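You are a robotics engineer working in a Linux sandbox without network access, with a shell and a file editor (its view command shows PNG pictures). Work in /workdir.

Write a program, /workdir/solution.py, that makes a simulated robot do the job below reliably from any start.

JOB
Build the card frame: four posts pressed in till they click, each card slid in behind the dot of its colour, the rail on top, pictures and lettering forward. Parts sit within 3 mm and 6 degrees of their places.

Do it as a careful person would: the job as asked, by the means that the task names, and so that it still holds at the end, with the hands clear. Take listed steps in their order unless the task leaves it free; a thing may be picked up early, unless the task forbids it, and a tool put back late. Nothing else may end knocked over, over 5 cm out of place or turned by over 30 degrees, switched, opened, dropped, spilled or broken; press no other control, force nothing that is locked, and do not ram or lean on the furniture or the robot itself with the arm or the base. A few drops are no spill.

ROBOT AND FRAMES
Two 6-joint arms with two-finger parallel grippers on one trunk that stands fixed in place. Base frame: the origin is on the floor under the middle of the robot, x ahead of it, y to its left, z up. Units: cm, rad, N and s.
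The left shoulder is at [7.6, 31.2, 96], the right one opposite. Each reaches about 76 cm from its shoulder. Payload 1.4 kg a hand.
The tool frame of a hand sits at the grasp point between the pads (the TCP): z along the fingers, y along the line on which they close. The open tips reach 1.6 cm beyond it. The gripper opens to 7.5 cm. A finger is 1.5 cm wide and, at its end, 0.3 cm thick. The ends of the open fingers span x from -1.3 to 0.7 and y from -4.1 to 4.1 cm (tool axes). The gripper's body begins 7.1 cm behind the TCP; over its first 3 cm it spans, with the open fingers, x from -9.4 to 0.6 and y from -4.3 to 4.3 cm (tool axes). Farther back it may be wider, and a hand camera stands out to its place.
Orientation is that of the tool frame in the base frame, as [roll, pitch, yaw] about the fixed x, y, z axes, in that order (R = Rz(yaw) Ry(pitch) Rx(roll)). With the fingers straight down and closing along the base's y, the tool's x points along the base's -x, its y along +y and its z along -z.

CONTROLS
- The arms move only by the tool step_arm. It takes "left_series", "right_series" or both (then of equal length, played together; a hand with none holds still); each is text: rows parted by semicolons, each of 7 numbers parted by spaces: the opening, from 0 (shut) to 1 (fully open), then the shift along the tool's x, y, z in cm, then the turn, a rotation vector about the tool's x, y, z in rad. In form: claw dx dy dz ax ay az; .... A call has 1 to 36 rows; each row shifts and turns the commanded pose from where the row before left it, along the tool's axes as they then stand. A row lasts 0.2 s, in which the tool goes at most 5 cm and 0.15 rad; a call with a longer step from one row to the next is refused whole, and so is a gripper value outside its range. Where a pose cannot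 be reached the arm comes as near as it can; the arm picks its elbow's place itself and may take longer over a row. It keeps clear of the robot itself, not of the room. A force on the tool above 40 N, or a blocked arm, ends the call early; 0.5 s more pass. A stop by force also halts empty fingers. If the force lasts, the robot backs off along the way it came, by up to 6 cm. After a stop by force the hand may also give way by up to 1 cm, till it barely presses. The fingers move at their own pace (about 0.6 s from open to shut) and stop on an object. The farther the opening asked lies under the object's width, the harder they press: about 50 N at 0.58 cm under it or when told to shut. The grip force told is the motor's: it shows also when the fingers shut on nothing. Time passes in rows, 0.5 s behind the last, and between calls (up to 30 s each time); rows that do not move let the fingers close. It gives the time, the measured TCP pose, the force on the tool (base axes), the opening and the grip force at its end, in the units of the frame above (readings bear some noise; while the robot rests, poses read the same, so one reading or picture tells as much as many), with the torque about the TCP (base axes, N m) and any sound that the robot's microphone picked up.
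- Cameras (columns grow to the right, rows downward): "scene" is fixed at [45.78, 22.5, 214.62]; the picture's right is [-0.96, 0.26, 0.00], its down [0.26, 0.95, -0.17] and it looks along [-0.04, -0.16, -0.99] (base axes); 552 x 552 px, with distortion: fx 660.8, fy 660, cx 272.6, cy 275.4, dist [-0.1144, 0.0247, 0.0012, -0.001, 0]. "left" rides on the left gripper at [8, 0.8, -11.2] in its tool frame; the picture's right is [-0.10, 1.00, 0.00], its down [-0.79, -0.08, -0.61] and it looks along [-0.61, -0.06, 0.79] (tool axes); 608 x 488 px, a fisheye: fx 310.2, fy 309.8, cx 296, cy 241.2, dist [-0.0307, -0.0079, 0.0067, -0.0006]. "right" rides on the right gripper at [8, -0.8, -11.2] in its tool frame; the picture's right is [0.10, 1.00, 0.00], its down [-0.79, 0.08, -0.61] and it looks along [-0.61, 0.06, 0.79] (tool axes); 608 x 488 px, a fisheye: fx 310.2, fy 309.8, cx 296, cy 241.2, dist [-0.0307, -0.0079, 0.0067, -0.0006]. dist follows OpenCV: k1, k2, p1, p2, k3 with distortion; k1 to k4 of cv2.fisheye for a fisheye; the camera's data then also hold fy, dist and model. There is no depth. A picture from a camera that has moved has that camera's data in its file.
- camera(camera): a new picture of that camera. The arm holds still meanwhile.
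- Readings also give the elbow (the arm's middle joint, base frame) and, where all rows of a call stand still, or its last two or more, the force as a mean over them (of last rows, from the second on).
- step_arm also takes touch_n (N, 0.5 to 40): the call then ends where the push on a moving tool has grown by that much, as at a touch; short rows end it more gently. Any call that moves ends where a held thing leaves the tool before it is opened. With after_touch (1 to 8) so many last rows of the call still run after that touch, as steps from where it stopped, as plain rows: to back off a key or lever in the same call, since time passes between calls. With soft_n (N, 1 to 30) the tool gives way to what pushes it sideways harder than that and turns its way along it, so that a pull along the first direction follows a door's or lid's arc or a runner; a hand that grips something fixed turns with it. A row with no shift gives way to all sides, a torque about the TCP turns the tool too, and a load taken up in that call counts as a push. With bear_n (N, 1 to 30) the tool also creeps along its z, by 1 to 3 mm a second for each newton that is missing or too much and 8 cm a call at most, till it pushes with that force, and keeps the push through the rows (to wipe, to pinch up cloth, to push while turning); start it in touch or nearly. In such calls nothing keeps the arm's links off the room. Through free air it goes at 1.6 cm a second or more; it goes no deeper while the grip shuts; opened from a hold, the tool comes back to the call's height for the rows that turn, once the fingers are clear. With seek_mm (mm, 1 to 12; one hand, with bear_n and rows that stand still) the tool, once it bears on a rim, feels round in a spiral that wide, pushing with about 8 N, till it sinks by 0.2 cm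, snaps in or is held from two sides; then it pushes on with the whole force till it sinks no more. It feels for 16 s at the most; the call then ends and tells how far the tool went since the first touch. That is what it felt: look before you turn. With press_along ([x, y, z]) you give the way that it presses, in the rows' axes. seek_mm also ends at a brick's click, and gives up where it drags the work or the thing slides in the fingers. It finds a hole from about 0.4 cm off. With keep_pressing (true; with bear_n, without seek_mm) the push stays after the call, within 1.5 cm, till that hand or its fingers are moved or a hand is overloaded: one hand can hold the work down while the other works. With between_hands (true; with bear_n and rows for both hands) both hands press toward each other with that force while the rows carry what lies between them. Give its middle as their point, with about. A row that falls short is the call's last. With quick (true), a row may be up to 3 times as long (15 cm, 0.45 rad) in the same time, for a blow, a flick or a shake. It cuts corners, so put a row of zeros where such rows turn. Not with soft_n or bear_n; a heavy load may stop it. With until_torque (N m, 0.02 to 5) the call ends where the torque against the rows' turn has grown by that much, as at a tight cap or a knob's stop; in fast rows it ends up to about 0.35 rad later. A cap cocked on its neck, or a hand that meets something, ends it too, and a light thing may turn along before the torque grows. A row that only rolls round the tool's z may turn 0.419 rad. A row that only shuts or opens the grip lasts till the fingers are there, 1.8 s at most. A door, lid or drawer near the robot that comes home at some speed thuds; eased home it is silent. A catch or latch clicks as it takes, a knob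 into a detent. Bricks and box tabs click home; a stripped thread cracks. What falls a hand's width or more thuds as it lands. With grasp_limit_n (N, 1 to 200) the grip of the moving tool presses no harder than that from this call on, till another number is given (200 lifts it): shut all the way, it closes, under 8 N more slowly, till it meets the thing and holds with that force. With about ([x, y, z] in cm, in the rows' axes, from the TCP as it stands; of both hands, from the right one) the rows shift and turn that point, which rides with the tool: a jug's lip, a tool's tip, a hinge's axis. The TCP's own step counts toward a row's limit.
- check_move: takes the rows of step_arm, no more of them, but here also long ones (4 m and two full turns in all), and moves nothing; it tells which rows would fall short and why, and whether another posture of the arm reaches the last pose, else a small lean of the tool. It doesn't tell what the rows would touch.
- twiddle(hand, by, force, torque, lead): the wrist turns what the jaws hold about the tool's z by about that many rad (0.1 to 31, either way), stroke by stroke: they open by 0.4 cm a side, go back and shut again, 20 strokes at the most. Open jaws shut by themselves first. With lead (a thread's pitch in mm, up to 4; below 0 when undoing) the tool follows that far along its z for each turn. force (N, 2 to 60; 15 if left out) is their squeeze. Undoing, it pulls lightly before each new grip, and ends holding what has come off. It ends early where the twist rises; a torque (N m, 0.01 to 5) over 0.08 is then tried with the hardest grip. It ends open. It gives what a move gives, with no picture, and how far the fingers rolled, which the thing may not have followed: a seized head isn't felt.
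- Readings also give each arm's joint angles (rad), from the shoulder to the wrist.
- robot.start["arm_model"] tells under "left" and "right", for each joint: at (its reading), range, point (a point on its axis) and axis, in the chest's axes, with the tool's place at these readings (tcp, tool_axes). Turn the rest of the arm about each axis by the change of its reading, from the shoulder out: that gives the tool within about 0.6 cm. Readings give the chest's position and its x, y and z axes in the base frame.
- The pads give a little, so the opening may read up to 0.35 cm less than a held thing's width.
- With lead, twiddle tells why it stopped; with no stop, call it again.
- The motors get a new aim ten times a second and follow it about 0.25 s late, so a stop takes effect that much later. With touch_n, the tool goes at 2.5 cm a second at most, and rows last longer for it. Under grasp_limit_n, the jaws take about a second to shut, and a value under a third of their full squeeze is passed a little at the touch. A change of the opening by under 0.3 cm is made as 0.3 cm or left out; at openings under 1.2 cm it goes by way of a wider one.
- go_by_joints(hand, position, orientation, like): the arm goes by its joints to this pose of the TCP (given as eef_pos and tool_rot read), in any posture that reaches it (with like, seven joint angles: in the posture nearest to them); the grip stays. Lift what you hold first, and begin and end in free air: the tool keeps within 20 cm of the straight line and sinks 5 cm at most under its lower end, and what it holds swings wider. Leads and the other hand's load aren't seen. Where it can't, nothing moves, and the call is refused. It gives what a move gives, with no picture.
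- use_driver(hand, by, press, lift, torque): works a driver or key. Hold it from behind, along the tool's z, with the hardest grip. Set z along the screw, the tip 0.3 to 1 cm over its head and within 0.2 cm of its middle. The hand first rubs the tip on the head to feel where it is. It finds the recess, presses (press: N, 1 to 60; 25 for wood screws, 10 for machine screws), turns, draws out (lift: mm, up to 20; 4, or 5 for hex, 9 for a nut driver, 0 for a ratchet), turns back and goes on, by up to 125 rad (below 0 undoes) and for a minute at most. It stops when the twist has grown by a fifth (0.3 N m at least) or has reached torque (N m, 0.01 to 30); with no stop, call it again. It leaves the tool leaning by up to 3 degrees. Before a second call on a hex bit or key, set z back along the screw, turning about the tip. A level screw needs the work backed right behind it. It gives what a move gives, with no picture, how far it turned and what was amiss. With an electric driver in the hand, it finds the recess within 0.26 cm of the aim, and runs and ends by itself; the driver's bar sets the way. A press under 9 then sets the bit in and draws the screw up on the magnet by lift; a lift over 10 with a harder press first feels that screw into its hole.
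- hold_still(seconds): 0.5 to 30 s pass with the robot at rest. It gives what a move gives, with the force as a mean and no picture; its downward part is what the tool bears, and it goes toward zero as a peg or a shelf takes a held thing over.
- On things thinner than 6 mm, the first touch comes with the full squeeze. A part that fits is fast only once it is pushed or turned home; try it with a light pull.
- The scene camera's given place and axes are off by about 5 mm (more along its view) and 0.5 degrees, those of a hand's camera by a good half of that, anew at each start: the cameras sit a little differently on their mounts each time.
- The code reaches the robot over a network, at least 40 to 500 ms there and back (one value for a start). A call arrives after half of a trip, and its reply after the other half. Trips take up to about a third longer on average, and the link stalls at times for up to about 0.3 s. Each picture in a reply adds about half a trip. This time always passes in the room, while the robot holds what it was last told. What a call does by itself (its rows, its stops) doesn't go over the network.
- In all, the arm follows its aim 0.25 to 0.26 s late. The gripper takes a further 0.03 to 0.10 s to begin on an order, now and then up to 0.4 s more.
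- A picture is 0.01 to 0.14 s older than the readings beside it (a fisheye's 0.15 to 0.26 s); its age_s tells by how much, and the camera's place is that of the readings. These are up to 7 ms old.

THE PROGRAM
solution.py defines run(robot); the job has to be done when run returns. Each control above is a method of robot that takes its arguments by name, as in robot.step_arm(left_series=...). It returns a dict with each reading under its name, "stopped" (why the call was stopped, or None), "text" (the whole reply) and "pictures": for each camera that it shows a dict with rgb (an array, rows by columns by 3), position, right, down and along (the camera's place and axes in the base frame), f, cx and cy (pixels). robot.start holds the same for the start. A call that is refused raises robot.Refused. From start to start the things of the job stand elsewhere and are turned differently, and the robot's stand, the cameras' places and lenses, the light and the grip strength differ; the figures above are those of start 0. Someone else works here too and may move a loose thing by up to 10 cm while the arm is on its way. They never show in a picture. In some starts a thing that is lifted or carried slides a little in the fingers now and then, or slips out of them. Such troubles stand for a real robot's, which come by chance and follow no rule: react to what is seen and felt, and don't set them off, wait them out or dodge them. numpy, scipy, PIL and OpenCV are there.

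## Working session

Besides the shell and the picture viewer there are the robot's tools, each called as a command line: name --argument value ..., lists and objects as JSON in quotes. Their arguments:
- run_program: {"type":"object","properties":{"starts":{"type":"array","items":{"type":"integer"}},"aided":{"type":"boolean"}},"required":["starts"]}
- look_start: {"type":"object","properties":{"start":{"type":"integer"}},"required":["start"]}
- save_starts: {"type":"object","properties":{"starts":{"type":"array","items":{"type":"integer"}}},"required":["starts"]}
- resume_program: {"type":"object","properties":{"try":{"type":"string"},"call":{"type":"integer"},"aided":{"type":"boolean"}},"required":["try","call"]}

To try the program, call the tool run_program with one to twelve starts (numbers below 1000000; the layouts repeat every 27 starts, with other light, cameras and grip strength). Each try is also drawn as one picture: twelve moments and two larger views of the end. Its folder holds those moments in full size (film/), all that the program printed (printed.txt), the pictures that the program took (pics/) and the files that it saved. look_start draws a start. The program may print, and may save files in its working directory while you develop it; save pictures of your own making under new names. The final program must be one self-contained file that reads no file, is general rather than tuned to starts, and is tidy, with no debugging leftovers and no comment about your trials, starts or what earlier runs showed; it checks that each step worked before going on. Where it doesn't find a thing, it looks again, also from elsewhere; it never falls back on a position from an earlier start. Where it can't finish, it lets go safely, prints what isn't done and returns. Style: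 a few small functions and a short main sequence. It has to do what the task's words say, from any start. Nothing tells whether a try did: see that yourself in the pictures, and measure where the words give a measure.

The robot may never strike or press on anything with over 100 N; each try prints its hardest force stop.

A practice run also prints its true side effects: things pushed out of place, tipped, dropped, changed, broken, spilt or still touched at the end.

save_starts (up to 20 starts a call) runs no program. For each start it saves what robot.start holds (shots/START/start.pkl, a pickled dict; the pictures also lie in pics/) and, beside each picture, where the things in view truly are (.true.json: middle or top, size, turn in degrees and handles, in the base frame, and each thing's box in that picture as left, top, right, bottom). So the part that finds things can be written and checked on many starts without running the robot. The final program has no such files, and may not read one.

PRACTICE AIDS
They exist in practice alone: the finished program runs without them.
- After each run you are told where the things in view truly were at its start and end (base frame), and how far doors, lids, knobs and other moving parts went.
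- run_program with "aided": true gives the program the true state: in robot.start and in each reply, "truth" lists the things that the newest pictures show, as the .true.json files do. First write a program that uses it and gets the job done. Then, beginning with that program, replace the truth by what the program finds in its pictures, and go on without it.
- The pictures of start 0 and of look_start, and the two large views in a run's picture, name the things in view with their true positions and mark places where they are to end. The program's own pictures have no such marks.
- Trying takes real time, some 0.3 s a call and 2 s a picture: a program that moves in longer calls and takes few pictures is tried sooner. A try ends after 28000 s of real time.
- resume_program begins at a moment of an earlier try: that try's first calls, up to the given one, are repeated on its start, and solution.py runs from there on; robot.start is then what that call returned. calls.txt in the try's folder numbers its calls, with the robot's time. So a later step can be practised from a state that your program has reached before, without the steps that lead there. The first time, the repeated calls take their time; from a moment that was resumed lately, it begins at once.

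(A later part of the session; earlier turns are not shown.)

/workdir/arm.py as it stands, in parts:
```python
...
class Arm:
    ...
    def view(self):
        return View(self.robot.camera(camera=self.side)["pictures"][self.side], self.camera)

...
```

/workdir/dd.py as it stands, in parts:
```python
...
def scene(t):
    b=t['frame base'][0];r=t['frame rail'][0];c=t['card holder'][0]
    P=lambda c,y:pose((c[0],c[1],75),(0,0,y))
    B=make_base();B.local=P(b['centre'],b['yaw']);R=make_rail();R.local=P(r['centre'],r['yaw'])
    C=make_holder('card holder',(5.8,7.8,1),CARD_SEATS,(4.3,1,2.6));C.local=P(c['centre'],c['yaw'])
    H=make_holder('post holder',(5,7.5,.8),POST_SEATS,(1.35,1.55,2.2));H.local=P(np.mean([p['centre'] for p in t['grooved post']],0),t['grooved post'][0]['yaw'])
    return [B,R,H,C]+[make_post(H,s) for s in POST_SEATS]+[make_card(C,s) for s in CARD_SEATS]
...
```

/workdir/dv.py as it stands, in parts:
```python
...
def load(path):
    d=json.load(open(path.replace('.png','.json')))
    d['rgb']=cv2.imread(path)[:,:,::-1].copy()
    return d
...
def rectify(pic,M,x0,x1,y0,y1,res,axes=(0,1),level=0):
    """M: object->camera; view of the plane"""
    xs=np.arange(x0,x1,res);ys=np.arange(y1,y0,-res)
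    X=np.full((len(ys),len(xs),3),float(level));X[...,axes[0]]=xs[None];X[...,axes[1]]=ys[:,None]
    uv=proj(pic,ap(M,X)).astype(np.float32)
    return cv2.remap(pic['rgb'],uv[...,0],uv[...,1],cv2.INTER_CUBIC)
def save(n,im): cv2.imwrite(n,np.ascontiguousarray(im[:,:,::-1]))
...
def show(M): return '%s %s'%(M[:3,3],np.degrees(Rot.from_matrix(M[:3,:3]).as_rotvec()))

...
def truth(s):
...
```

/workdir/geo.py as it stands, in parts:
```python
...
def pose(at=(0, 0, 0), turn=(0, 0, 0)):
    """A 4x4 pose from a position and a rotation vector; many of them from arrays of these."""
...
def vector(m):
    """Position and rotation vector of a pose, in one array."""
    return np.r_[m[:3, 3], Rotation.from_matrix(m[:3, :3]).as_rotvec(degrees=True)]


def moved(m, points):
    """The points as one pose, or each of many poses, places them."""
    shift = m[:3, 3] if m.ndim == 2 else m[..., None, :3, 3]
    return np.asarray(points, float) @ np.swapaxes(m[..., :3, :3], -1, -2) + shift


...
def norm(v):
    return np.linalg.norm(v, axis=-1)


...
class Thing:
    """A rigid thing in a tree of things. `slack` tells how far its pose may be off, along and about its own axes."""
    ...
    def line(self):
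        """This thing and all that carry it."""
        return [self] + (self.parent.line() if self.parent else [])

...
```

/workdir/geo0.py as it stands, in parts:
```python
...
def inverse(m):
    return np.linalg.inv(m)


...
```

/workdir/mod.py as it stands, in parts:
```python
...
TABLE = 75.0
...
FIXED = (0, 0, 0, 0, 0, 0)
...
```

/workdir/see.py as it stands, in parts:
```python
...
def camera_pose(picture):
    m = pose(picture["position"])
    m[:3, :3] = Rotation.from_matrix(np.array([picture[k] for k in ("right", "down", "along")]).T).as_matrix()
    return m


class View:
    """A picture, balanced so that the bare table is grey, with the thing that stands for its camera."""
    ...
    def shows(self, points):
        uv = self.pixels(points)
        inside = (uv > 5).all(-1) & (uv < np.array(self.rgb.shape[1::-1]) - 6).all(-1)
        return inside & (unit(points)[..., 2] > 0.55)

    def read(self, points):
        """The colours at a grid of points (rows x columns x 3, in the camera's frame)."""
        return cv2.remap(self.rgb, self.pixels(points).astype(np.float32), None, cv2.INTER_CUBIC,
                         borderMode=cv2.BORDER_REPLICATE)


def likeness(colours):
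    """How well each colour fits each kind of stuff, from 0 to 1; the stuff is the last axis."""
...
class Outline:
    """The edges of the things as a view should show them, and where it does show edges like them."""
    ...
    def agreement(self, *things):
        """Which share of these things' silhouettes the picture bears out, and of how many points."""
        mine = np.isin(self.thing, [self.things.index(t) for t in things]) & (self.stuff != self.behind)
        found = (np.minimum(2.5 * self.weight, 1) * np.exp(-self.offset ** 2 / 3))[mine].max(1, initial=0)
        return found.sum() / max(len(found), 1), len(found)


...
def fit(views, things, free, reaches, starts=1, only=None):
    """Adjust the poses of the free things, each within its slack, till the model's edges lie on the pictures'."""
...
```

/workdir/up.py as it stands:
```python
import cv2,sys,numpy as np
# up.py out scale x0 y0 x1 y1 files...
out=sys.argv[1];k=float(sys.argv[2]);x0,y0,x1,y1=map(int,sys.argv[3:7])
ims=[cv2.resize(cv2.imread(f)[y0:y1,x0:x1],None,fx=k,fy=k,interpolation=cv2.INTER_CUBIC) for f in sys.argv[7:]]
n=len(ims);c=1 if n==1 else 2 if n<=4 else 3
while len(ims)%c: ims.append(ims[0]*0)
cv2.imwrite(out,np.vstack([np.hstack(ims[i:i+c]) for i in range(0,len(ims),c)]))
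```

```bash
cd /workdir && cut -c1-130 runs/013_start5/log.txt
```

```text
look 1 s 0.86 867  jump [-0.43 -0.09  0.48 -1.33 -1.05 -1.09]
look 2 s 0.86 1311  jump [ 0.03 -0.11  0.37  1.2  -3.86  0.53]
look 3 s 0.88 1311  jump [ 0.04  0.06  0.04 -0.03  0.1  -0.06]
look 4 near 0.90 471  jump [-0.38  0.06 -0.01 -0.02 -0.14 -0.  ]
miss [-0.06 -0.01 -0.26 -0.04  0.29  0.01]
look 5 at 0.92 439  jump [-0.07 -0.13  0.09 -0.06 -0.16 -0.28]
miss [-0.07  0.02  0.03 -0.09  0.08 -0.14]
width 1.62
look 6 shut 0.91 475  jump [-0.04 -0.02  0.02 -0.07  0.1  -0.08]
grasp dev [ 0.06  0.01 -0.09  0.06  0.15 -0.1 ]
look 7 over 0.93 482 held 0.95 83 jump [-0.41 -0.12 -0.53  0.44 -0.22  0.01]
in hand [  -0.01   -0.17    8.01 -102.76  102.5    39.36]
look 8 hover 0.91 456 held 0.94 83 jump [ 0.05 -0.02 -0.01  0.03  0.07 -0.07]
tip [-0.01 -0.05  0.79]
look 9 hover 0.92 468 held 0.95 83 jump [-0.01  0.01 -0.02  0.02 -0.02 -0.05]
tip [ 0.14 -0.01  0.34]
look 10 hover 0.91 454 held 0.94 83 jump [-0.01  0.01  0.01  0.04 -0.01  0.05]
tip [0.06 0.19 0.54]
   0.9 0 (0, 0) [-0.17 -0.12  0.13] [-0.04 -0.02 -0.3 ] [-1.2 -1.7  5.1]
   0.9 0 (0, 0) [0.05 0.03 0.4 ] [-0.05 -0.07 -0.58] [ 1.  -0.8  0.4]
   0.9 0 (0.15, 0) [ 0.14 -0.1   0.39] [-0.03 -0.09 -0.42] [ 1.  -0.2  0.7]
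   0.9 0 (-0.15, 0) [-0.14 -0.06  0.5 ] [-0.01 -0.05 -0.32] [ 1.8 -1.7  1. ]
   0.9 0 (0, 0.15) [0.11 0.08 0.21] [ 0.11  0.11 -0.11] [ 0.4 -1.1  3.8]
   0.9 0 (0, -0.15) [-0.03 -0.03  0.28] [-0.05 -0.07 -0.44] [-1.4  2.3  1.1]
   0.9 0 (0.2, 0.2) [0.15 0.3  0.41] [ 0.15  0.31 -0.01] [ 1.1 -0.1  4.1]
   0.9 0 (-0.2, -0.2) [-0.11 -0.17  0.39] [-0.05 -0.07 -0.29] [ 0.6 -0.8  1.1]
look 11 in 0.91 472 held 0.92 83 jump [ 0.17  0.18 -0.02  0.02  0.03  0.23]
0.9 0 [-0.3  -0.58 -0.42 -0.32 -0.11 -0.44 -0.01 -0.29]
   0.9 1 (0, 0) [-0.11  0.08  0.24] [-0.15  0.   -0.8 ] [-2.1  0.3  1.4]
   0.9 1 (0, 0) [-0.03 -0.09  0.36] [-0.15  0.   -0.85] [-1.6  2.2  0.5]
   0.9 1 (0.15, 0) [0.19 0.04 0.47] [ 0.02  0.4  -0.05] [-0.7  0.5  5.9]
   0.9 1 (-0.15, 0) [-0.04 -0.    0.32] [-0.22  0.01 -0.82] [-2.7  2.1  0. ]
   0.9 1 (0, 0.15) [-0.12  0.06  0.22] [-0.19  0.01 -0.87] [-1.   0.3  0.9]
   0.9 1 (0, -0.15) [ 0.24 -0.16  0.51] [-0.15 -0.01 -0.65] [-0.1  1.1 -0.3]
   0.9 1 (0.2, 0.2) [0.28 0.15 0.17] [ 0.23  0.68 -0.  ] [-0.8  0.1  2.7]
   0.9 1 (-0.2, -0.2) [ 0.03 -0.14  0.55] [-0.22  0.01 -0.68] [0.9 0.1 0.2]
look 12 in 0.92 465 held 0.92 83 jump [-0.08 -0.06 -0.02 -0.02  0.   -0.13]
0.9 1 [-0.8  -0.85 -0.05 -0.82 -0.87 -0.65 -0.   -0.68]
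   0.9 2 (0, 0) [0.08 0.13 0.58] [-0.09  0.05 -0.71] [ 1.4 -1.5 -0.5]
   0.9 2 (0, 0) [0.08 0.03 0.53] [-0.05 -0.04 -0.75] [-1.2  1.7 -0.9]
   0.9 2 (0.15, 0) [0.1  0.01 0.47] [-0.07 -0.03 -0.72] [-1.3  1.7  0. ]
   0.9 2 (-0.15, 0) [0.01 0.17 0.57] [-0.16 -0.01 -0.64] [ 0.3 -0.9  1. ]
   0.9 2 (0, 0.15) [ 0.07 -0.    0.46] [-0.16 -0.01 -0.86] [-1.4  2.1  0.3]
   0.9 2 (0, -0.15) [ 0.03 -0.32  0.12] [-0.14 -0.05 -0.66] [-1.3  0.5  0.8]
   0.9 2 (0.2, 0.2) [0.05 0.14 0.22] [-0.01 -0.13 -0.74] [ 0.9 -0.9  0.8]
   0.9 2 (-0.2, -0.2) [-0.1  -0.24  0.36] [-0.18 -0.09 -0.66] [-2.1  1.8 -0.6]
look 13 in 0.92 457 held 0.94 81 jump [ 0.13  0.12 -0.01 -0.04 -0.09  0.22]
0.9 2 [-0.71 -0.75 -0.72 -0.64 -0.86 -0.66 -0.74 -0.66]
   0.9 3 (0, 0) [0.09 0.01 0.52] [-0.2   0.03 -0.64] [-2.3  1.4  0.2]
   0.9 3 (0, 0) [ 0.01 -0.06  0.4 ] [-0.19  0.04 -0.58] [-1.8  0.9  0.7]
   0.9 3 (0.15, 0) [0.1  0.01 0.38] [ 0.43  0.76 -0.01] [-0.2  0.7  2. ]
   0.9 3 (-0.15, 0) [-0.14 -0.06  0.37] [-0.21  0.89 -0.03] [ 0.2 -1.4  2.9]
   0.9 3 (0, 0.15) [-0.05  0.15  0.48] [-0.2   0.05 -0.86] [-2.6  3.1  0. ]
   0.9 3 (0, -0.15) [ 0.07 -0.29  0.29] [-0.13  0.05 -0.72] [0. 1. 0.]
   0.9 3 (0.2, 0.2) [0.03 0.33 0.19] [ 0.19  1.36 -0.03] [ 1.8 -1.2  2.5]
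   0.9 3 (-0.2, -0.2) [-0.13 -0.1   0.44] [ 0.19  0.66 -0.  ] [ 1.4 -1.9  4.6]
look 14 in 0.91 473 held 0.93 82 jump [-0.02  0.02  0.02  0.04  0.09 -0.06]
0.9 3 [-0.64 -0.58 -0.01 -0.03 -0.86 -0.72 -0.03 -0.  ]
   1.3 2 (0, 0) [ 0.19 -0.03  0.61] [ 0.25  0.92 -0.02] [-0.9  0.2  4.3]
   1.3 2 (0, 0) [ 0.07 -0.05  0.49] [ 0.08  0.85 -0.02] [-1.3  0.5  3.6]
   1.3 2 (0.15, 0) [ 0.03 -0.14  0.05] [ 0.29  0.89 -0.05] [-4.5  2.7  4.6]
   1.3 2 (-0.15, 0) [-0.08 -0.01  0.22] [-0.28  0.18 -0.99] [-1.2  2.   0.2]
   1.3 2 (0, 0.15) [-0.11  0.03  0.26] [-0.25  0.12 -0.81] [-3.2  1.5  3.7]
   1.3 2 (0, -0.15) [0.09 0.06 0.46] [0.23 0.87 0.19] [-2.4  1.3  4.5]
   1.3 2 (0.2, 0.2) [0.41 0.17 0.51] [0.51 1.2  0.2 ] [-1.4  1.2  5.9]
   1.3 2 (-0.2, -0.2) [-0.04 -0.16  0.3 ] [0.13 0.87 0.18] [-1.3  0.7  5. ]
look 15 in 0.92 455 held 0.96 83 jump [-0.15 -0.19 -0.04  0.04 -0.08 -0.19]
1.3 2 [-0.02 -0.02 -0.05 -0.99 -0.81  0.19  0.2   0.18]
   1.3 3.5 (0, 0) [0.08 0.06 0.23] [ 0.13  1.38 -0.05] [ 1.5 -0.9  4.7]
   1.3 3.5 (0, 0) [0.03 0.13 0.24] [-0.07  0.01 -1.04] [1.2 0.7 2.5]
   1.3 3.5 (0.15, 0) [0.19 0.01 0.49] [-0.06 -0.03 -1.03] [-2.6  2.1  2.1]
   1.3 3.5 (-0.15, 0) [-0.09 -0.14 -0.04] [-0.14 -0.04 -1.  ] [-1.3  0.5  1.6]
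   1.3 3.5 (0, 0.15) [0.02 0.19 0.49] [ 0.4   1.38 -0.03] [0.5 0.1 2.3]
   1.3 3.5 (0, -0.15) [-0.03  0.08  0.5 ] [ 0.04 -0.11 -1.01] [ 0.2 -0.6  1.5]
   1.3 3.5 (0.2, 0.2) [0.35 0.17 0.27] [ 0.47  1.42 -0.08] [-0.5  1.   3.8]
   1.3 3.5 (-0.2, -0.2) [-0.06 -0.15  0.29] [-0.05 -0.02 -1.04] [-1.6  0.4  2.1]
look 16 in 0.91 444 held 0.94 82 jump [ 0.12  0.17 -0.01 -0.02  0.04  0.2 ]
1.3 3.5 [-0.05 -1.04 -1.03 -1.   -0.03 -1.01 -0.08 -1.04]
10 [-0.16 -0.2  -1.25] [ 0.6 -0.3  8.9] False
15 [-0.27 -0.32 -1.51] [ 0.9 -0.8 14.7] True
look 17 pressed 0.89 485 held 0.93 87 jump [-0.01  0.01 -0.05  0.1   0.06 -0.06]
tip [-0.04 -0.01 -1.1 ]
[ 5.9 -2.2 -1.5] [-0.83 -3.15  2.94  1.54  0.1   0.71]
look 18 drag 0.79 492  jump [-0.04  0.   -0.1  -0.12 -0.23  0.24]
[ 48.91  -3.44  75.    -0.    -0.   -98.65] [ 50.64  -3.31  75.    -0.    -0.   -97.75]
[ 6.1 -3.2 -1.5] [-0.93 -2.97  2.33  2.3   0.02  1.02]
look 19 drag 0.64 539  jump [-0.13  0.24 -0.07 -0.35 -0.3  -0.13]
[ 46.64  -3.31  75.    -0.    -0.   -97.75] [ 48.5   -2.95  75.    -0.    -0.   -97.2 ]
[-0.2 -3.9  1.4] [ 1.   -2.02  2.07 -1.62 -1.22 -2.85]
look 20 drag 0.69 753  jump [-0.08 -0.21 -0.02  0.38 -0.09 -0.2 ]
[  48.5    -2.95   75.     -0.     -0.   -112.2 ] [  47.71   -2.82   75.     -0.     -0.   -108.48]
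look 21 off 0.82 636  jump [-0.06 -0.06  0.    0.18  0.11  0.19]
rel [ 4.16 -0.01  2.2  -0.13 -0.18  0.19]
```

```bash
cd /workdir && ls -l --time-style=full-iso runs/013_start5/ | awk '{print $7,$9}' | sort | sed -n '2p;3p;10p;20p;30p;40p;$p'; python3 up.py v/a.png 0.75 0 0 1216 976 runs/013_start5/{05_at,10_hover,19_drag,20_drag}.jpg
```

```text
00:00:00.000000000 calls.txt
00:00:00.000000000 film.png
13:13:27.019899333 03_s.jpg
13:13:56.307665227 08_hover.jpg
13:20:07.181902270 13_in.jpg
13:28:51.477921433 18_drag.jpg
13:29:27.569922752 film
```

View /workdir/v/a.png

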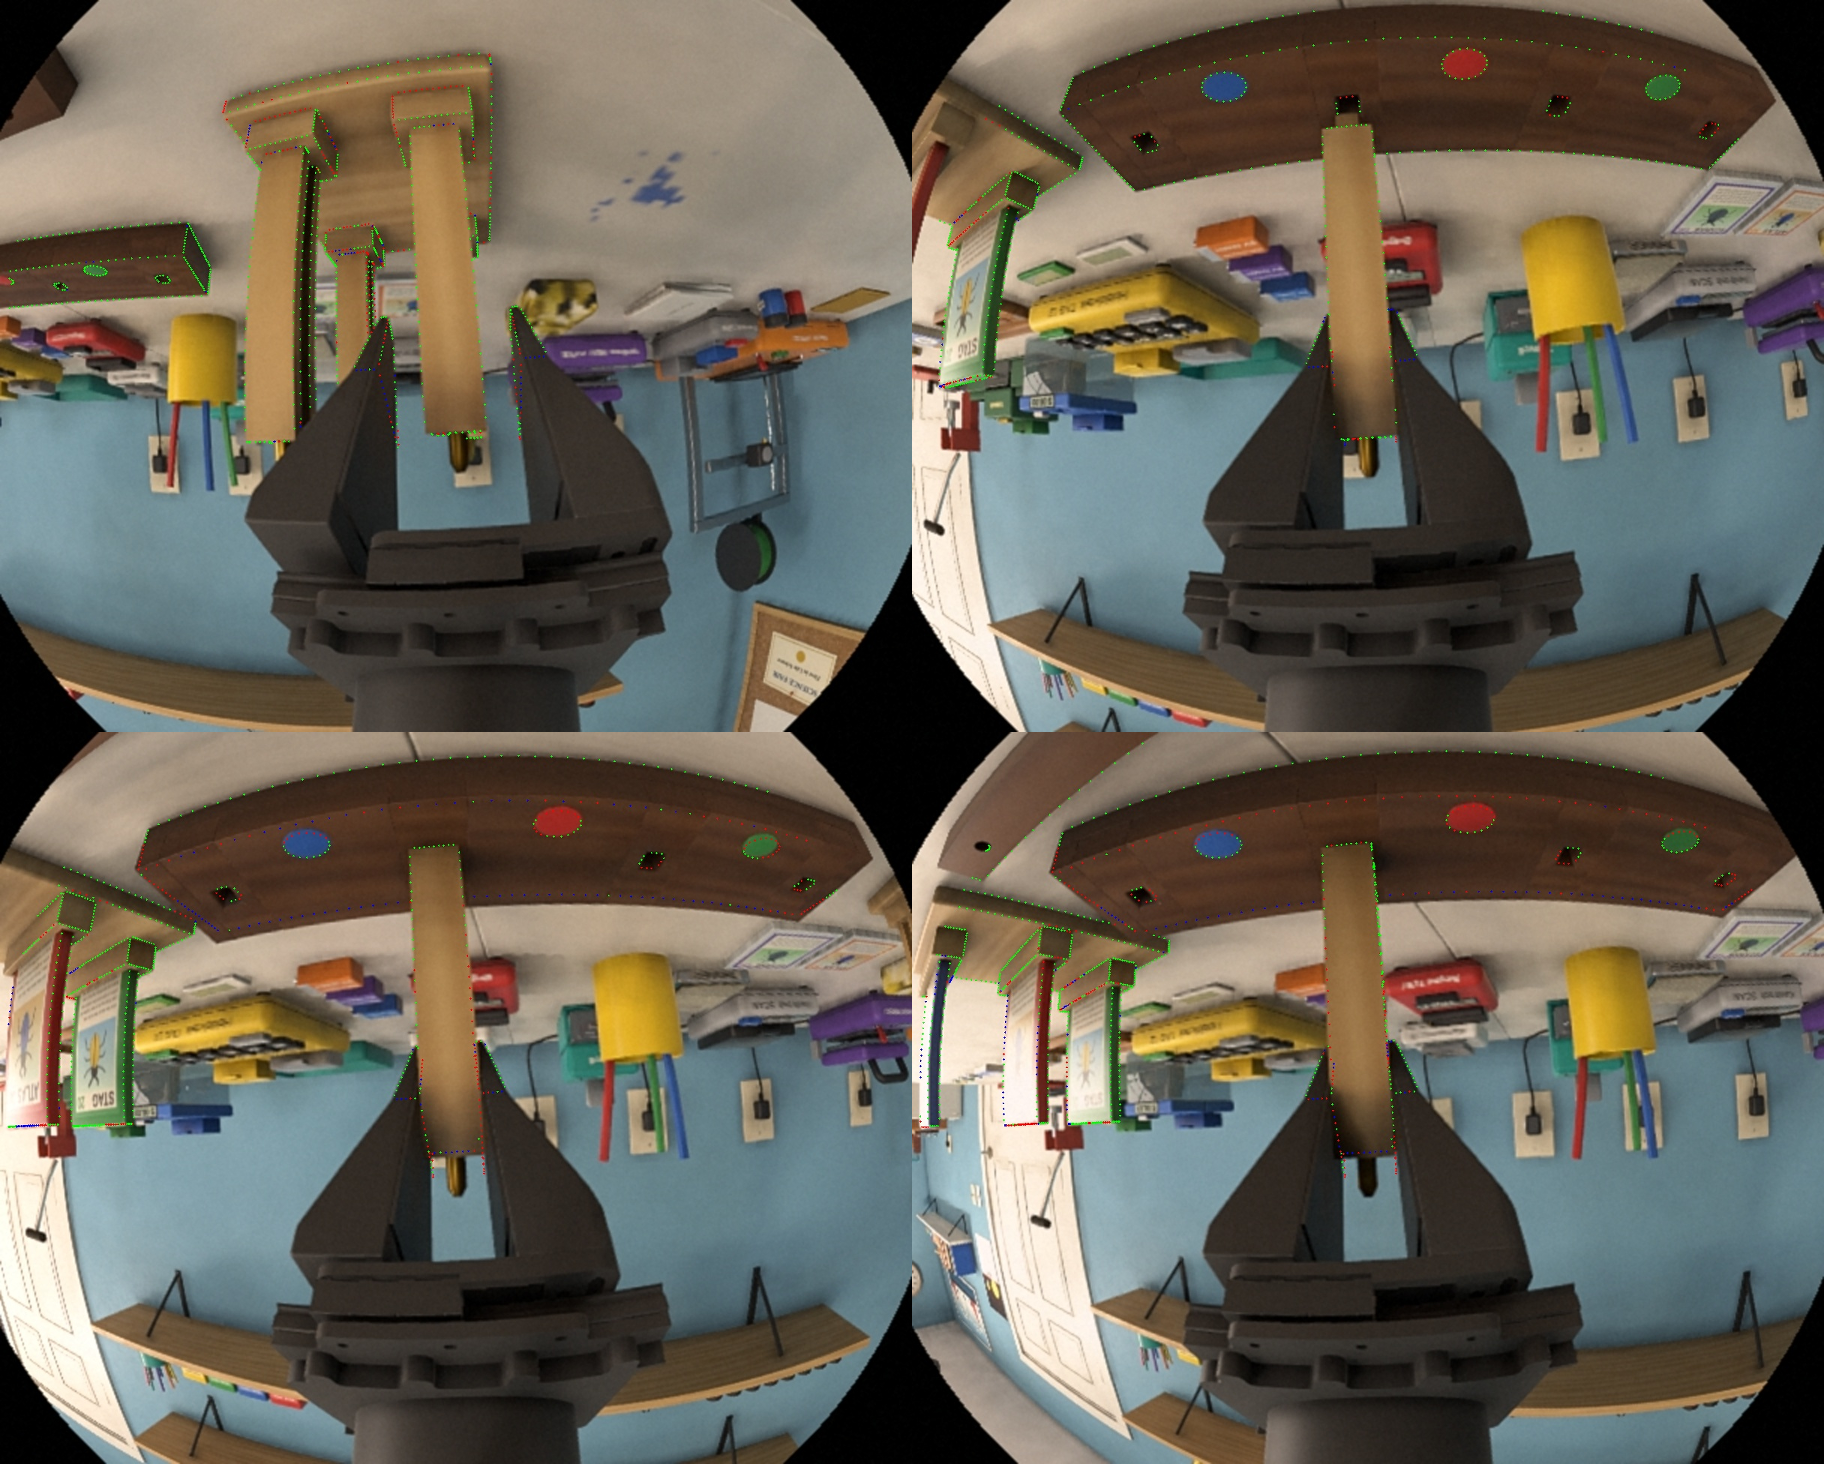

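```bash
cd /workdir && cat > find.py <<'E'
from see import *

# ---------------------------------------------------------------- finding things

CELL = 0.25
GRID = np.moveaxis(np.mgrid[18:76:CELL, -72:72:CELL], 0, -1)


def family(thing, things):
    return [t for t in things if thing in t.line()]


def from_above(view, height):
    """The view's colours on a level plane over the table, as a map; black where it does not show."""
    points = moved(inverse(view.camera.world), np.dstack([GRID, np.full(GRID.shape[:2], TABLE + height)]))
    return view.read(points) * view.shows(points)[..., None]


def blobs(view, half, height, stuff, count):
    """Where rectangles of this stuff and half size lie at that height: the likeliest poses on the table."""
    colours = from_above(view, height)
    share = (likeness(colours)[..., stuff] * np.clip(4 - 4 * colours[..., 1] / (0.7 if stuff == DARK else 1.3), 0, 1))
    span = int((norm(half) + 1) / CELL)
    cells, scores = np.moveaxis(np.mgrid[-span:span + 1, -span:span + 1], 0, -1) * CELL, []
    for yaw in range(0, 180, 4):
        outside = (abs(cells @ pose(turn=(0, 0, yaw))[:2, :2]) - half).max(-1)
        inner, ring = outside < 0, (outside > 0.25) & (outside < 1.25)
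        scores.append(cv2.filter2D(np.sqrt(share), -1, inner / inner.sum() - ring / ring.sum()))
    score, yaws, found = np.max(scores, 0), 4 * np.argmax(scores, 0), []
    for _ in range(count):
        best = np.unravel_index(score.argmax(), score.shape)
        found.append(pose((*GRID[best], TABLE), (0, 0, yaws[best])))
        score[norm(GRID - GRID[best]) < 4] = -1
    return found


def find(view, thing, things):
    """Search the view for a thing that stands on the table and put its model there; tell how well it agrees."""
    plate, members, slack = thing.solids[0], family(thing, things), thing.slack
    thing.slack, results = (0.5, 0.5, 0, 0, 0, 2), []
    for spot in blobs(view, thing.high[:2], plate.corners[:, 2].max(), plate.stuff, 4):
        for turn in (0, 180):
            thing.world = spot @ pose(turn=(0, 0, turn))
            fit([view], members, [thing], (6, 3), starts=4)
            share, count = Outline(view, members, 3).agreement(*members)
            results.append((share * min(count / 150, 1), thing.world))
    thing.slack = slack
    score, thing.world = max(results, key=lambda result: result[0])
    return score
E
cat > t22.py <<'E'
from dd import *
from find import *
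import time
for s in range(27):
    p=dv.load(f'shots/{s}/pics/000_scene.png');cam=Thing('cam',None,camera_pose(p),FIXED);v=View(p,cam)
    T=scene(dv.truth(s));o='%2d'%s;t0=time.time()
    for t in T[:4]:
        w=t.world;sc=find(v,t,T);d=vector(inverse(w)@t.world);o+=' | %.2f %4.1f %6.1f'%(sc,norm(d[:2]),d[5])
    print(o,'%.1f'%(time.time()-t0))
E
python3 t22.py
```

```text
 0 | 0.97  1.0    0.1 | 0.89  1.2 -179.6 | 0.74  0.9    0.6 | 0.35 47.5  171.8 2.3
 1 | 0.94  0.7    0.9 | 0.98  0.6 -179.6 | 0.84  0.9 -179.1 | 0.84  0.4    1.3 2.3
 2 | 0.93  1.2   -0.1 | 0.99  1.2   -0.0 | 0.87  1.3  179.7 | 0.86  1.1   -0.3 2.3
 3 | 0.91  1.3   -0.1 | 0.94  1.3   -0.1 | 0.82  1.5  180.0 | 0.90  1.2   -0.3 2.3
 4 | 0.78  0.5   -0.5 | 0.68  0.5  179.3 | 0.72  0.5 -179.5 | 0.90  0.6   -0.6 2.3
 5 | 0.97  0.8    0.3 | 0.82  0.7 -179.2 | 0.86  0.9  179.7 | 0.85  0.7   -0.4 2.3
 6 | 0.95  0.9    0.1 | 0.57  0.9  179.9 | 0.84  0.9  179.7 | 0.87  1.0    0.9 2.3
 7 | 0.56  1.3    0.1 | 0.87  1.2 -179.8 | 0.86  1.3   -0.6 | 0.69  1.1    0.4 2.2
 8 | 0.92  0.4   -0.5 | 0.99  0.4 -179.8 | 0.69  0.4 -180.0 | 0.87  0.4   -0.5 2.3
 9 | 0.96  0.6   -0.1 | 0.98  0.6 -179.9 | 0.85  0.4  179.9 | 0.91  0.7    0.3 2.2
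10 | 0.94  0.5   -0.3 | 0.96  0.5   -0.3 | 0.71  0.7 -179.9 | 0.87  0.4   -0.6 2.3
11 | 0.98  0.6    0.2 | 0.89  0.6 -179.7 | 0.83  0.5 -179.9 | 0.87  0.7    0.5 2.3
12 | 0.92  0.2    0.4 | 0.75  0.2    0.2 | 0.89  0.3 -179.9 | 0.92  0.1   -0.4 2.2
13 | 0.67  1.6    0.1 | 0.93  1.6 -179.7 | 0.87  1.6  179.8 | 0.79  1.5   -0.5 2.2
14 | 0.93  0.6    0.1 | 0.87  0.6 -179.5 | 0.86  0.8 -179.8 | 0.90  0.5    0.2 2.3
15 | 0.93  0.8   -0.6 | 0.76  0.6  179.4 | 0.85  0.6  179.4 | 0.83  0.9   -0.1 2.2
16 | 0.92  0.7    0.0 | 0.62 11.9 -173.0 | 0.82  0.8 -179.5 | 0.84  0.8    0.1 2.3
17 | 0.90  0.7   -0.2 | 0.74  0.6   -0.2 | 0.75  0.9 -179.9 | 0.63  0.5   -0.5 2.2
18 | 0.95  0.5   -0.5 | 0.96  0.6   -0.6 | 0.82  0.5  179.7 | 0.94  0.7    0.2 2.2
19 | 0.96  0.6    0.1 | 0.98  0.6    0.6 | 0.71  0.5 -179.5 | 0.90  0.7   -0.3 2.2
20 | 0.66  1.0   -0.4 | 0.61  0.9  179.9 | 0.85  1.0   -0.3 | 0.86  1.0   -0.2 2.3
21 | 0.80  0.5   -0.8 | 0.94  0.5  179.9 | 0.67  0.2  179.5 | 0.60  0.7   -0.8 2.3
22 | 0.94  0.5    0.3 | 0.59  0.5   -0.1 | 0.78  0.3    0.2 | 0.82  0.8   -0.6 2.2
23 | 0.96  0.5   -0.3 | 0.96  0.5 -179.9 | 0.85  0.5   -0.1 | 0.80  0.4   -0.6 2.3
24 | 0.62  0.8   -0.4 | 0.97  0.8   -0.8 | 0.86  0.9  179.5 | 0.84  0.6   -0.4 2.2
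25 | 0.94  1.4   -0.2 | 0.63  9.2   22.8 | 0.88  1.5  179.5 | 0.84  1.5   -0.2 2.3
26 | 0.94  0.1    0.5 | 0.91  0.1   -0.3 | 0.89  0.1 -179.4 | 0.84  0.2    0.3 2.3
```

```bash
cd /workdir && cat > t23.py <<'E'
from dd import *
import glob
ims=pickle.load(open('ims.pkl','rb'));print(type(ims),len(ims),ims[0].keys() if isinstance(ims,list) else '')
out=[]
for f in sorted(glob.glob('runs/01[23]*/0[1-3].pkl')+glob.glob('runs/012*/07.pkl')+glob.glob('runs/013*/20.pkl')):
    p,W,H,q,w,c=pickle.load(open(f,'rb'));E=inverse(H@c)
    r=dv.rectify(p,E@W[1][1],-16,16,-1,3,.04,axes=(0,2),level=-1.2)
    cs=[dv.rectify(p,E@W[8+i][1],-4.4,4.4,-.5,10.7,.112,axes=(0,2),level=l) for i in range(3) for l in (-.35,.35)]
    out.append(np.hstack([r[:100]]+[c[:100] for c in cs]))
dv.save('v/a.png',np.vstack(out))
E
python3 t23.py
```

```text
Traceback (most recent call last):
  File "/workdir/t23.py", line 3, in <module>
    ims=pickle.load(open('ims.pkl','rb'));print(type(ims),len(ims),ims[0].keys() if isinstance(ims,list) else '')
                                                                   ^^^^^^^^^^^
AttributeError: 'numpy.ndarray' object has no attribute 'keys'
```

View /workdir/v/a.png

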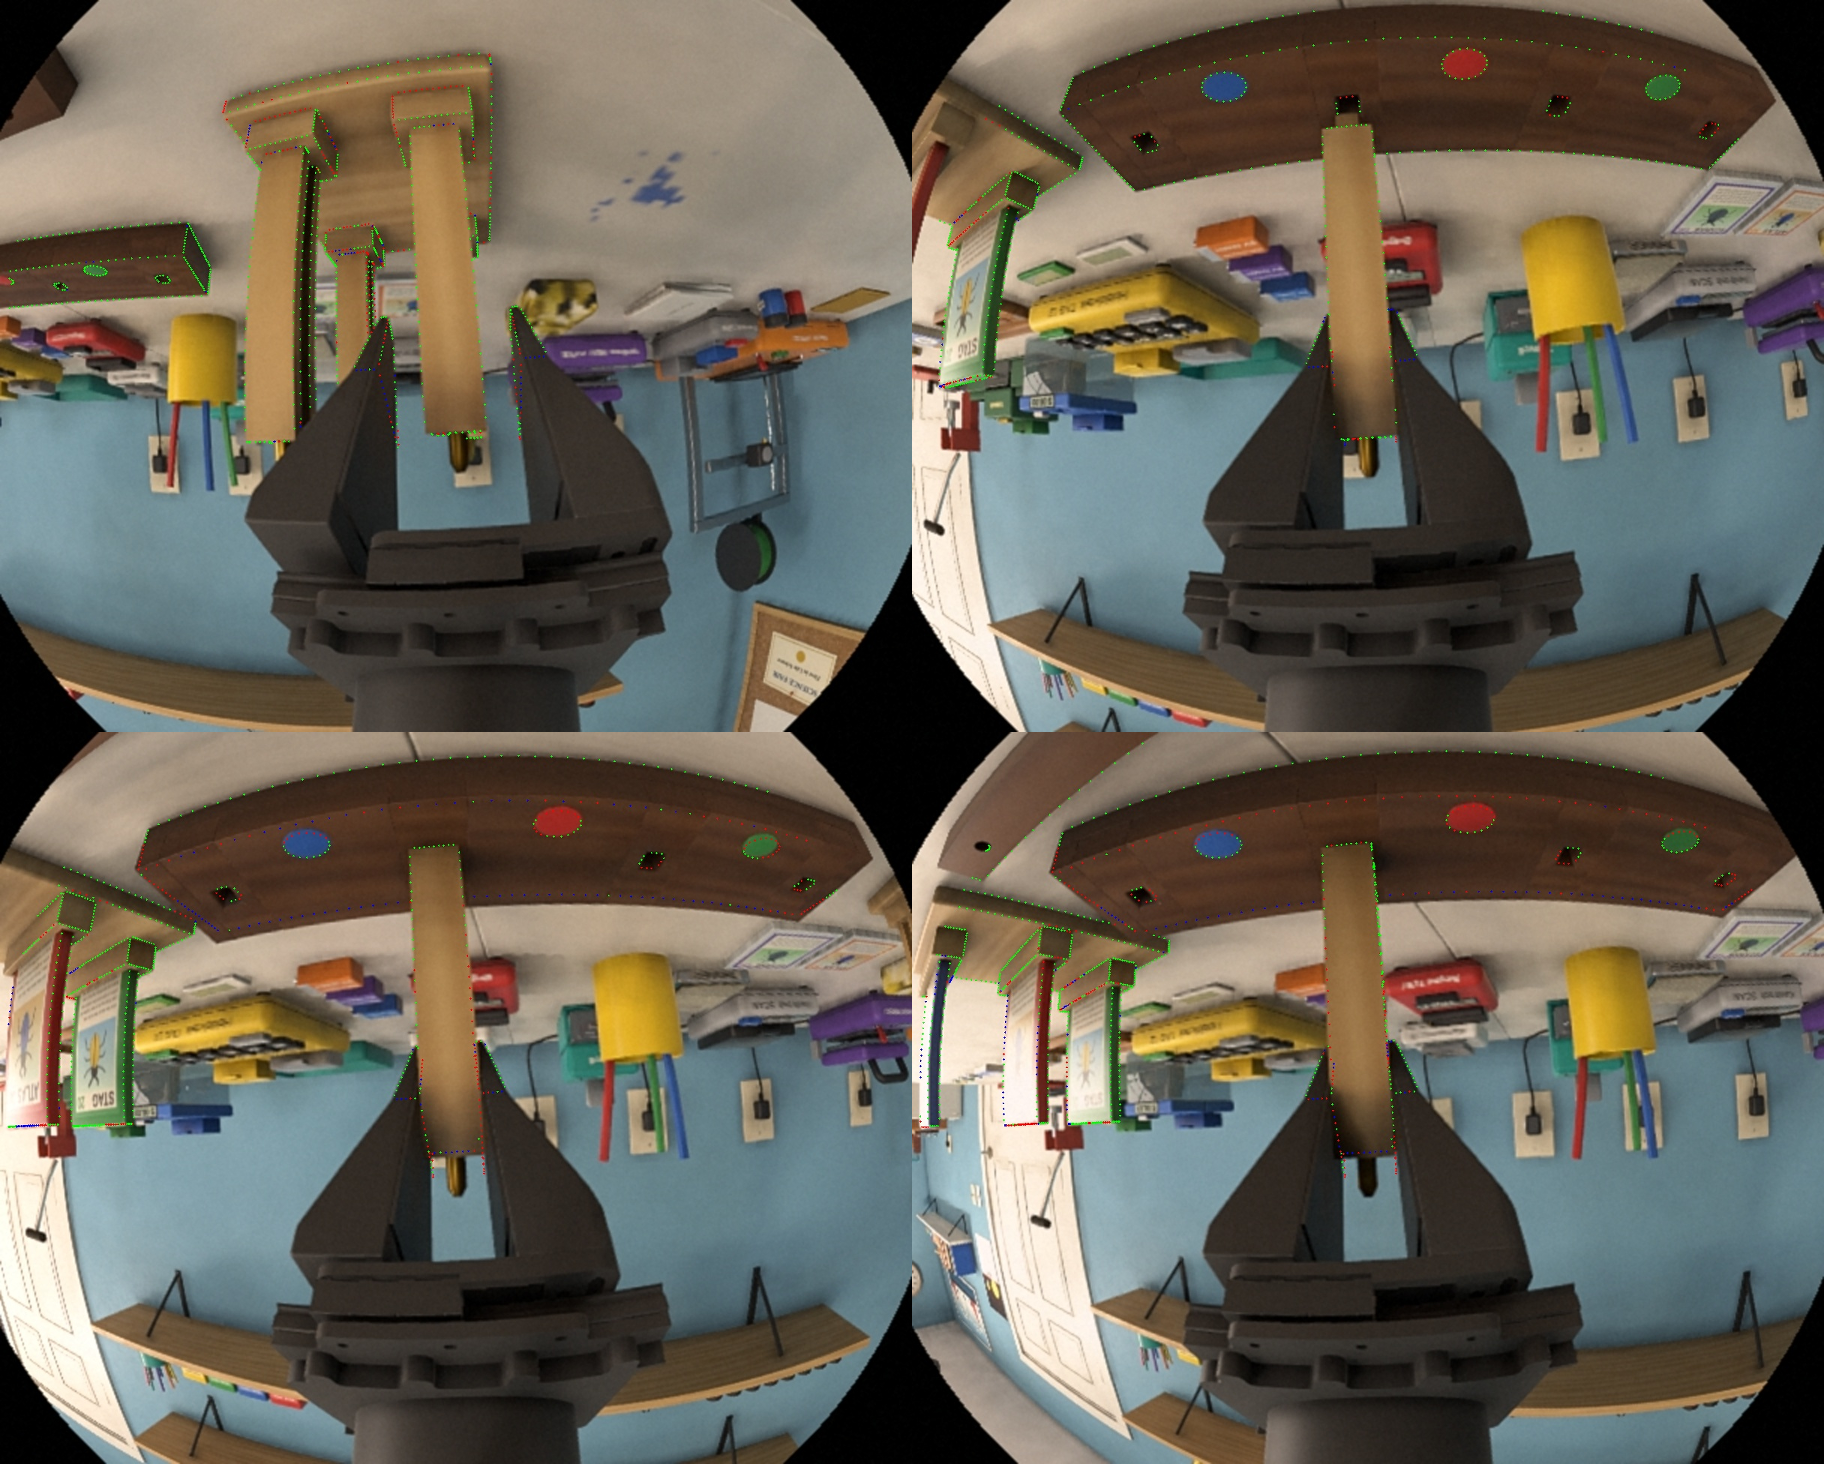

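```bash
cd /workdir && cat > t23.py <<'E'
from dd import *
out=[]
for s in range(27):
  T=scene(dv.truth(s))
  for c in ('left','right'):
    p=dv.load(f'shots/{s}/pics/000_{c}.png');E=inverse(camera_pose(p));cam=inverse(T[1].world)@camera_pose(p)
    if cam[1,3]<-12 and abs(cam[0,3])<25:
        out.append(dv.rectify(p,E@T[1].world,-18,18,-3,5,.05,axes=(0,2),level=-1.2))
print(len(out))
dv.save('v/b.png',np.vstack(out[:5]))
E
python3 t23.py
```

```text
23
```

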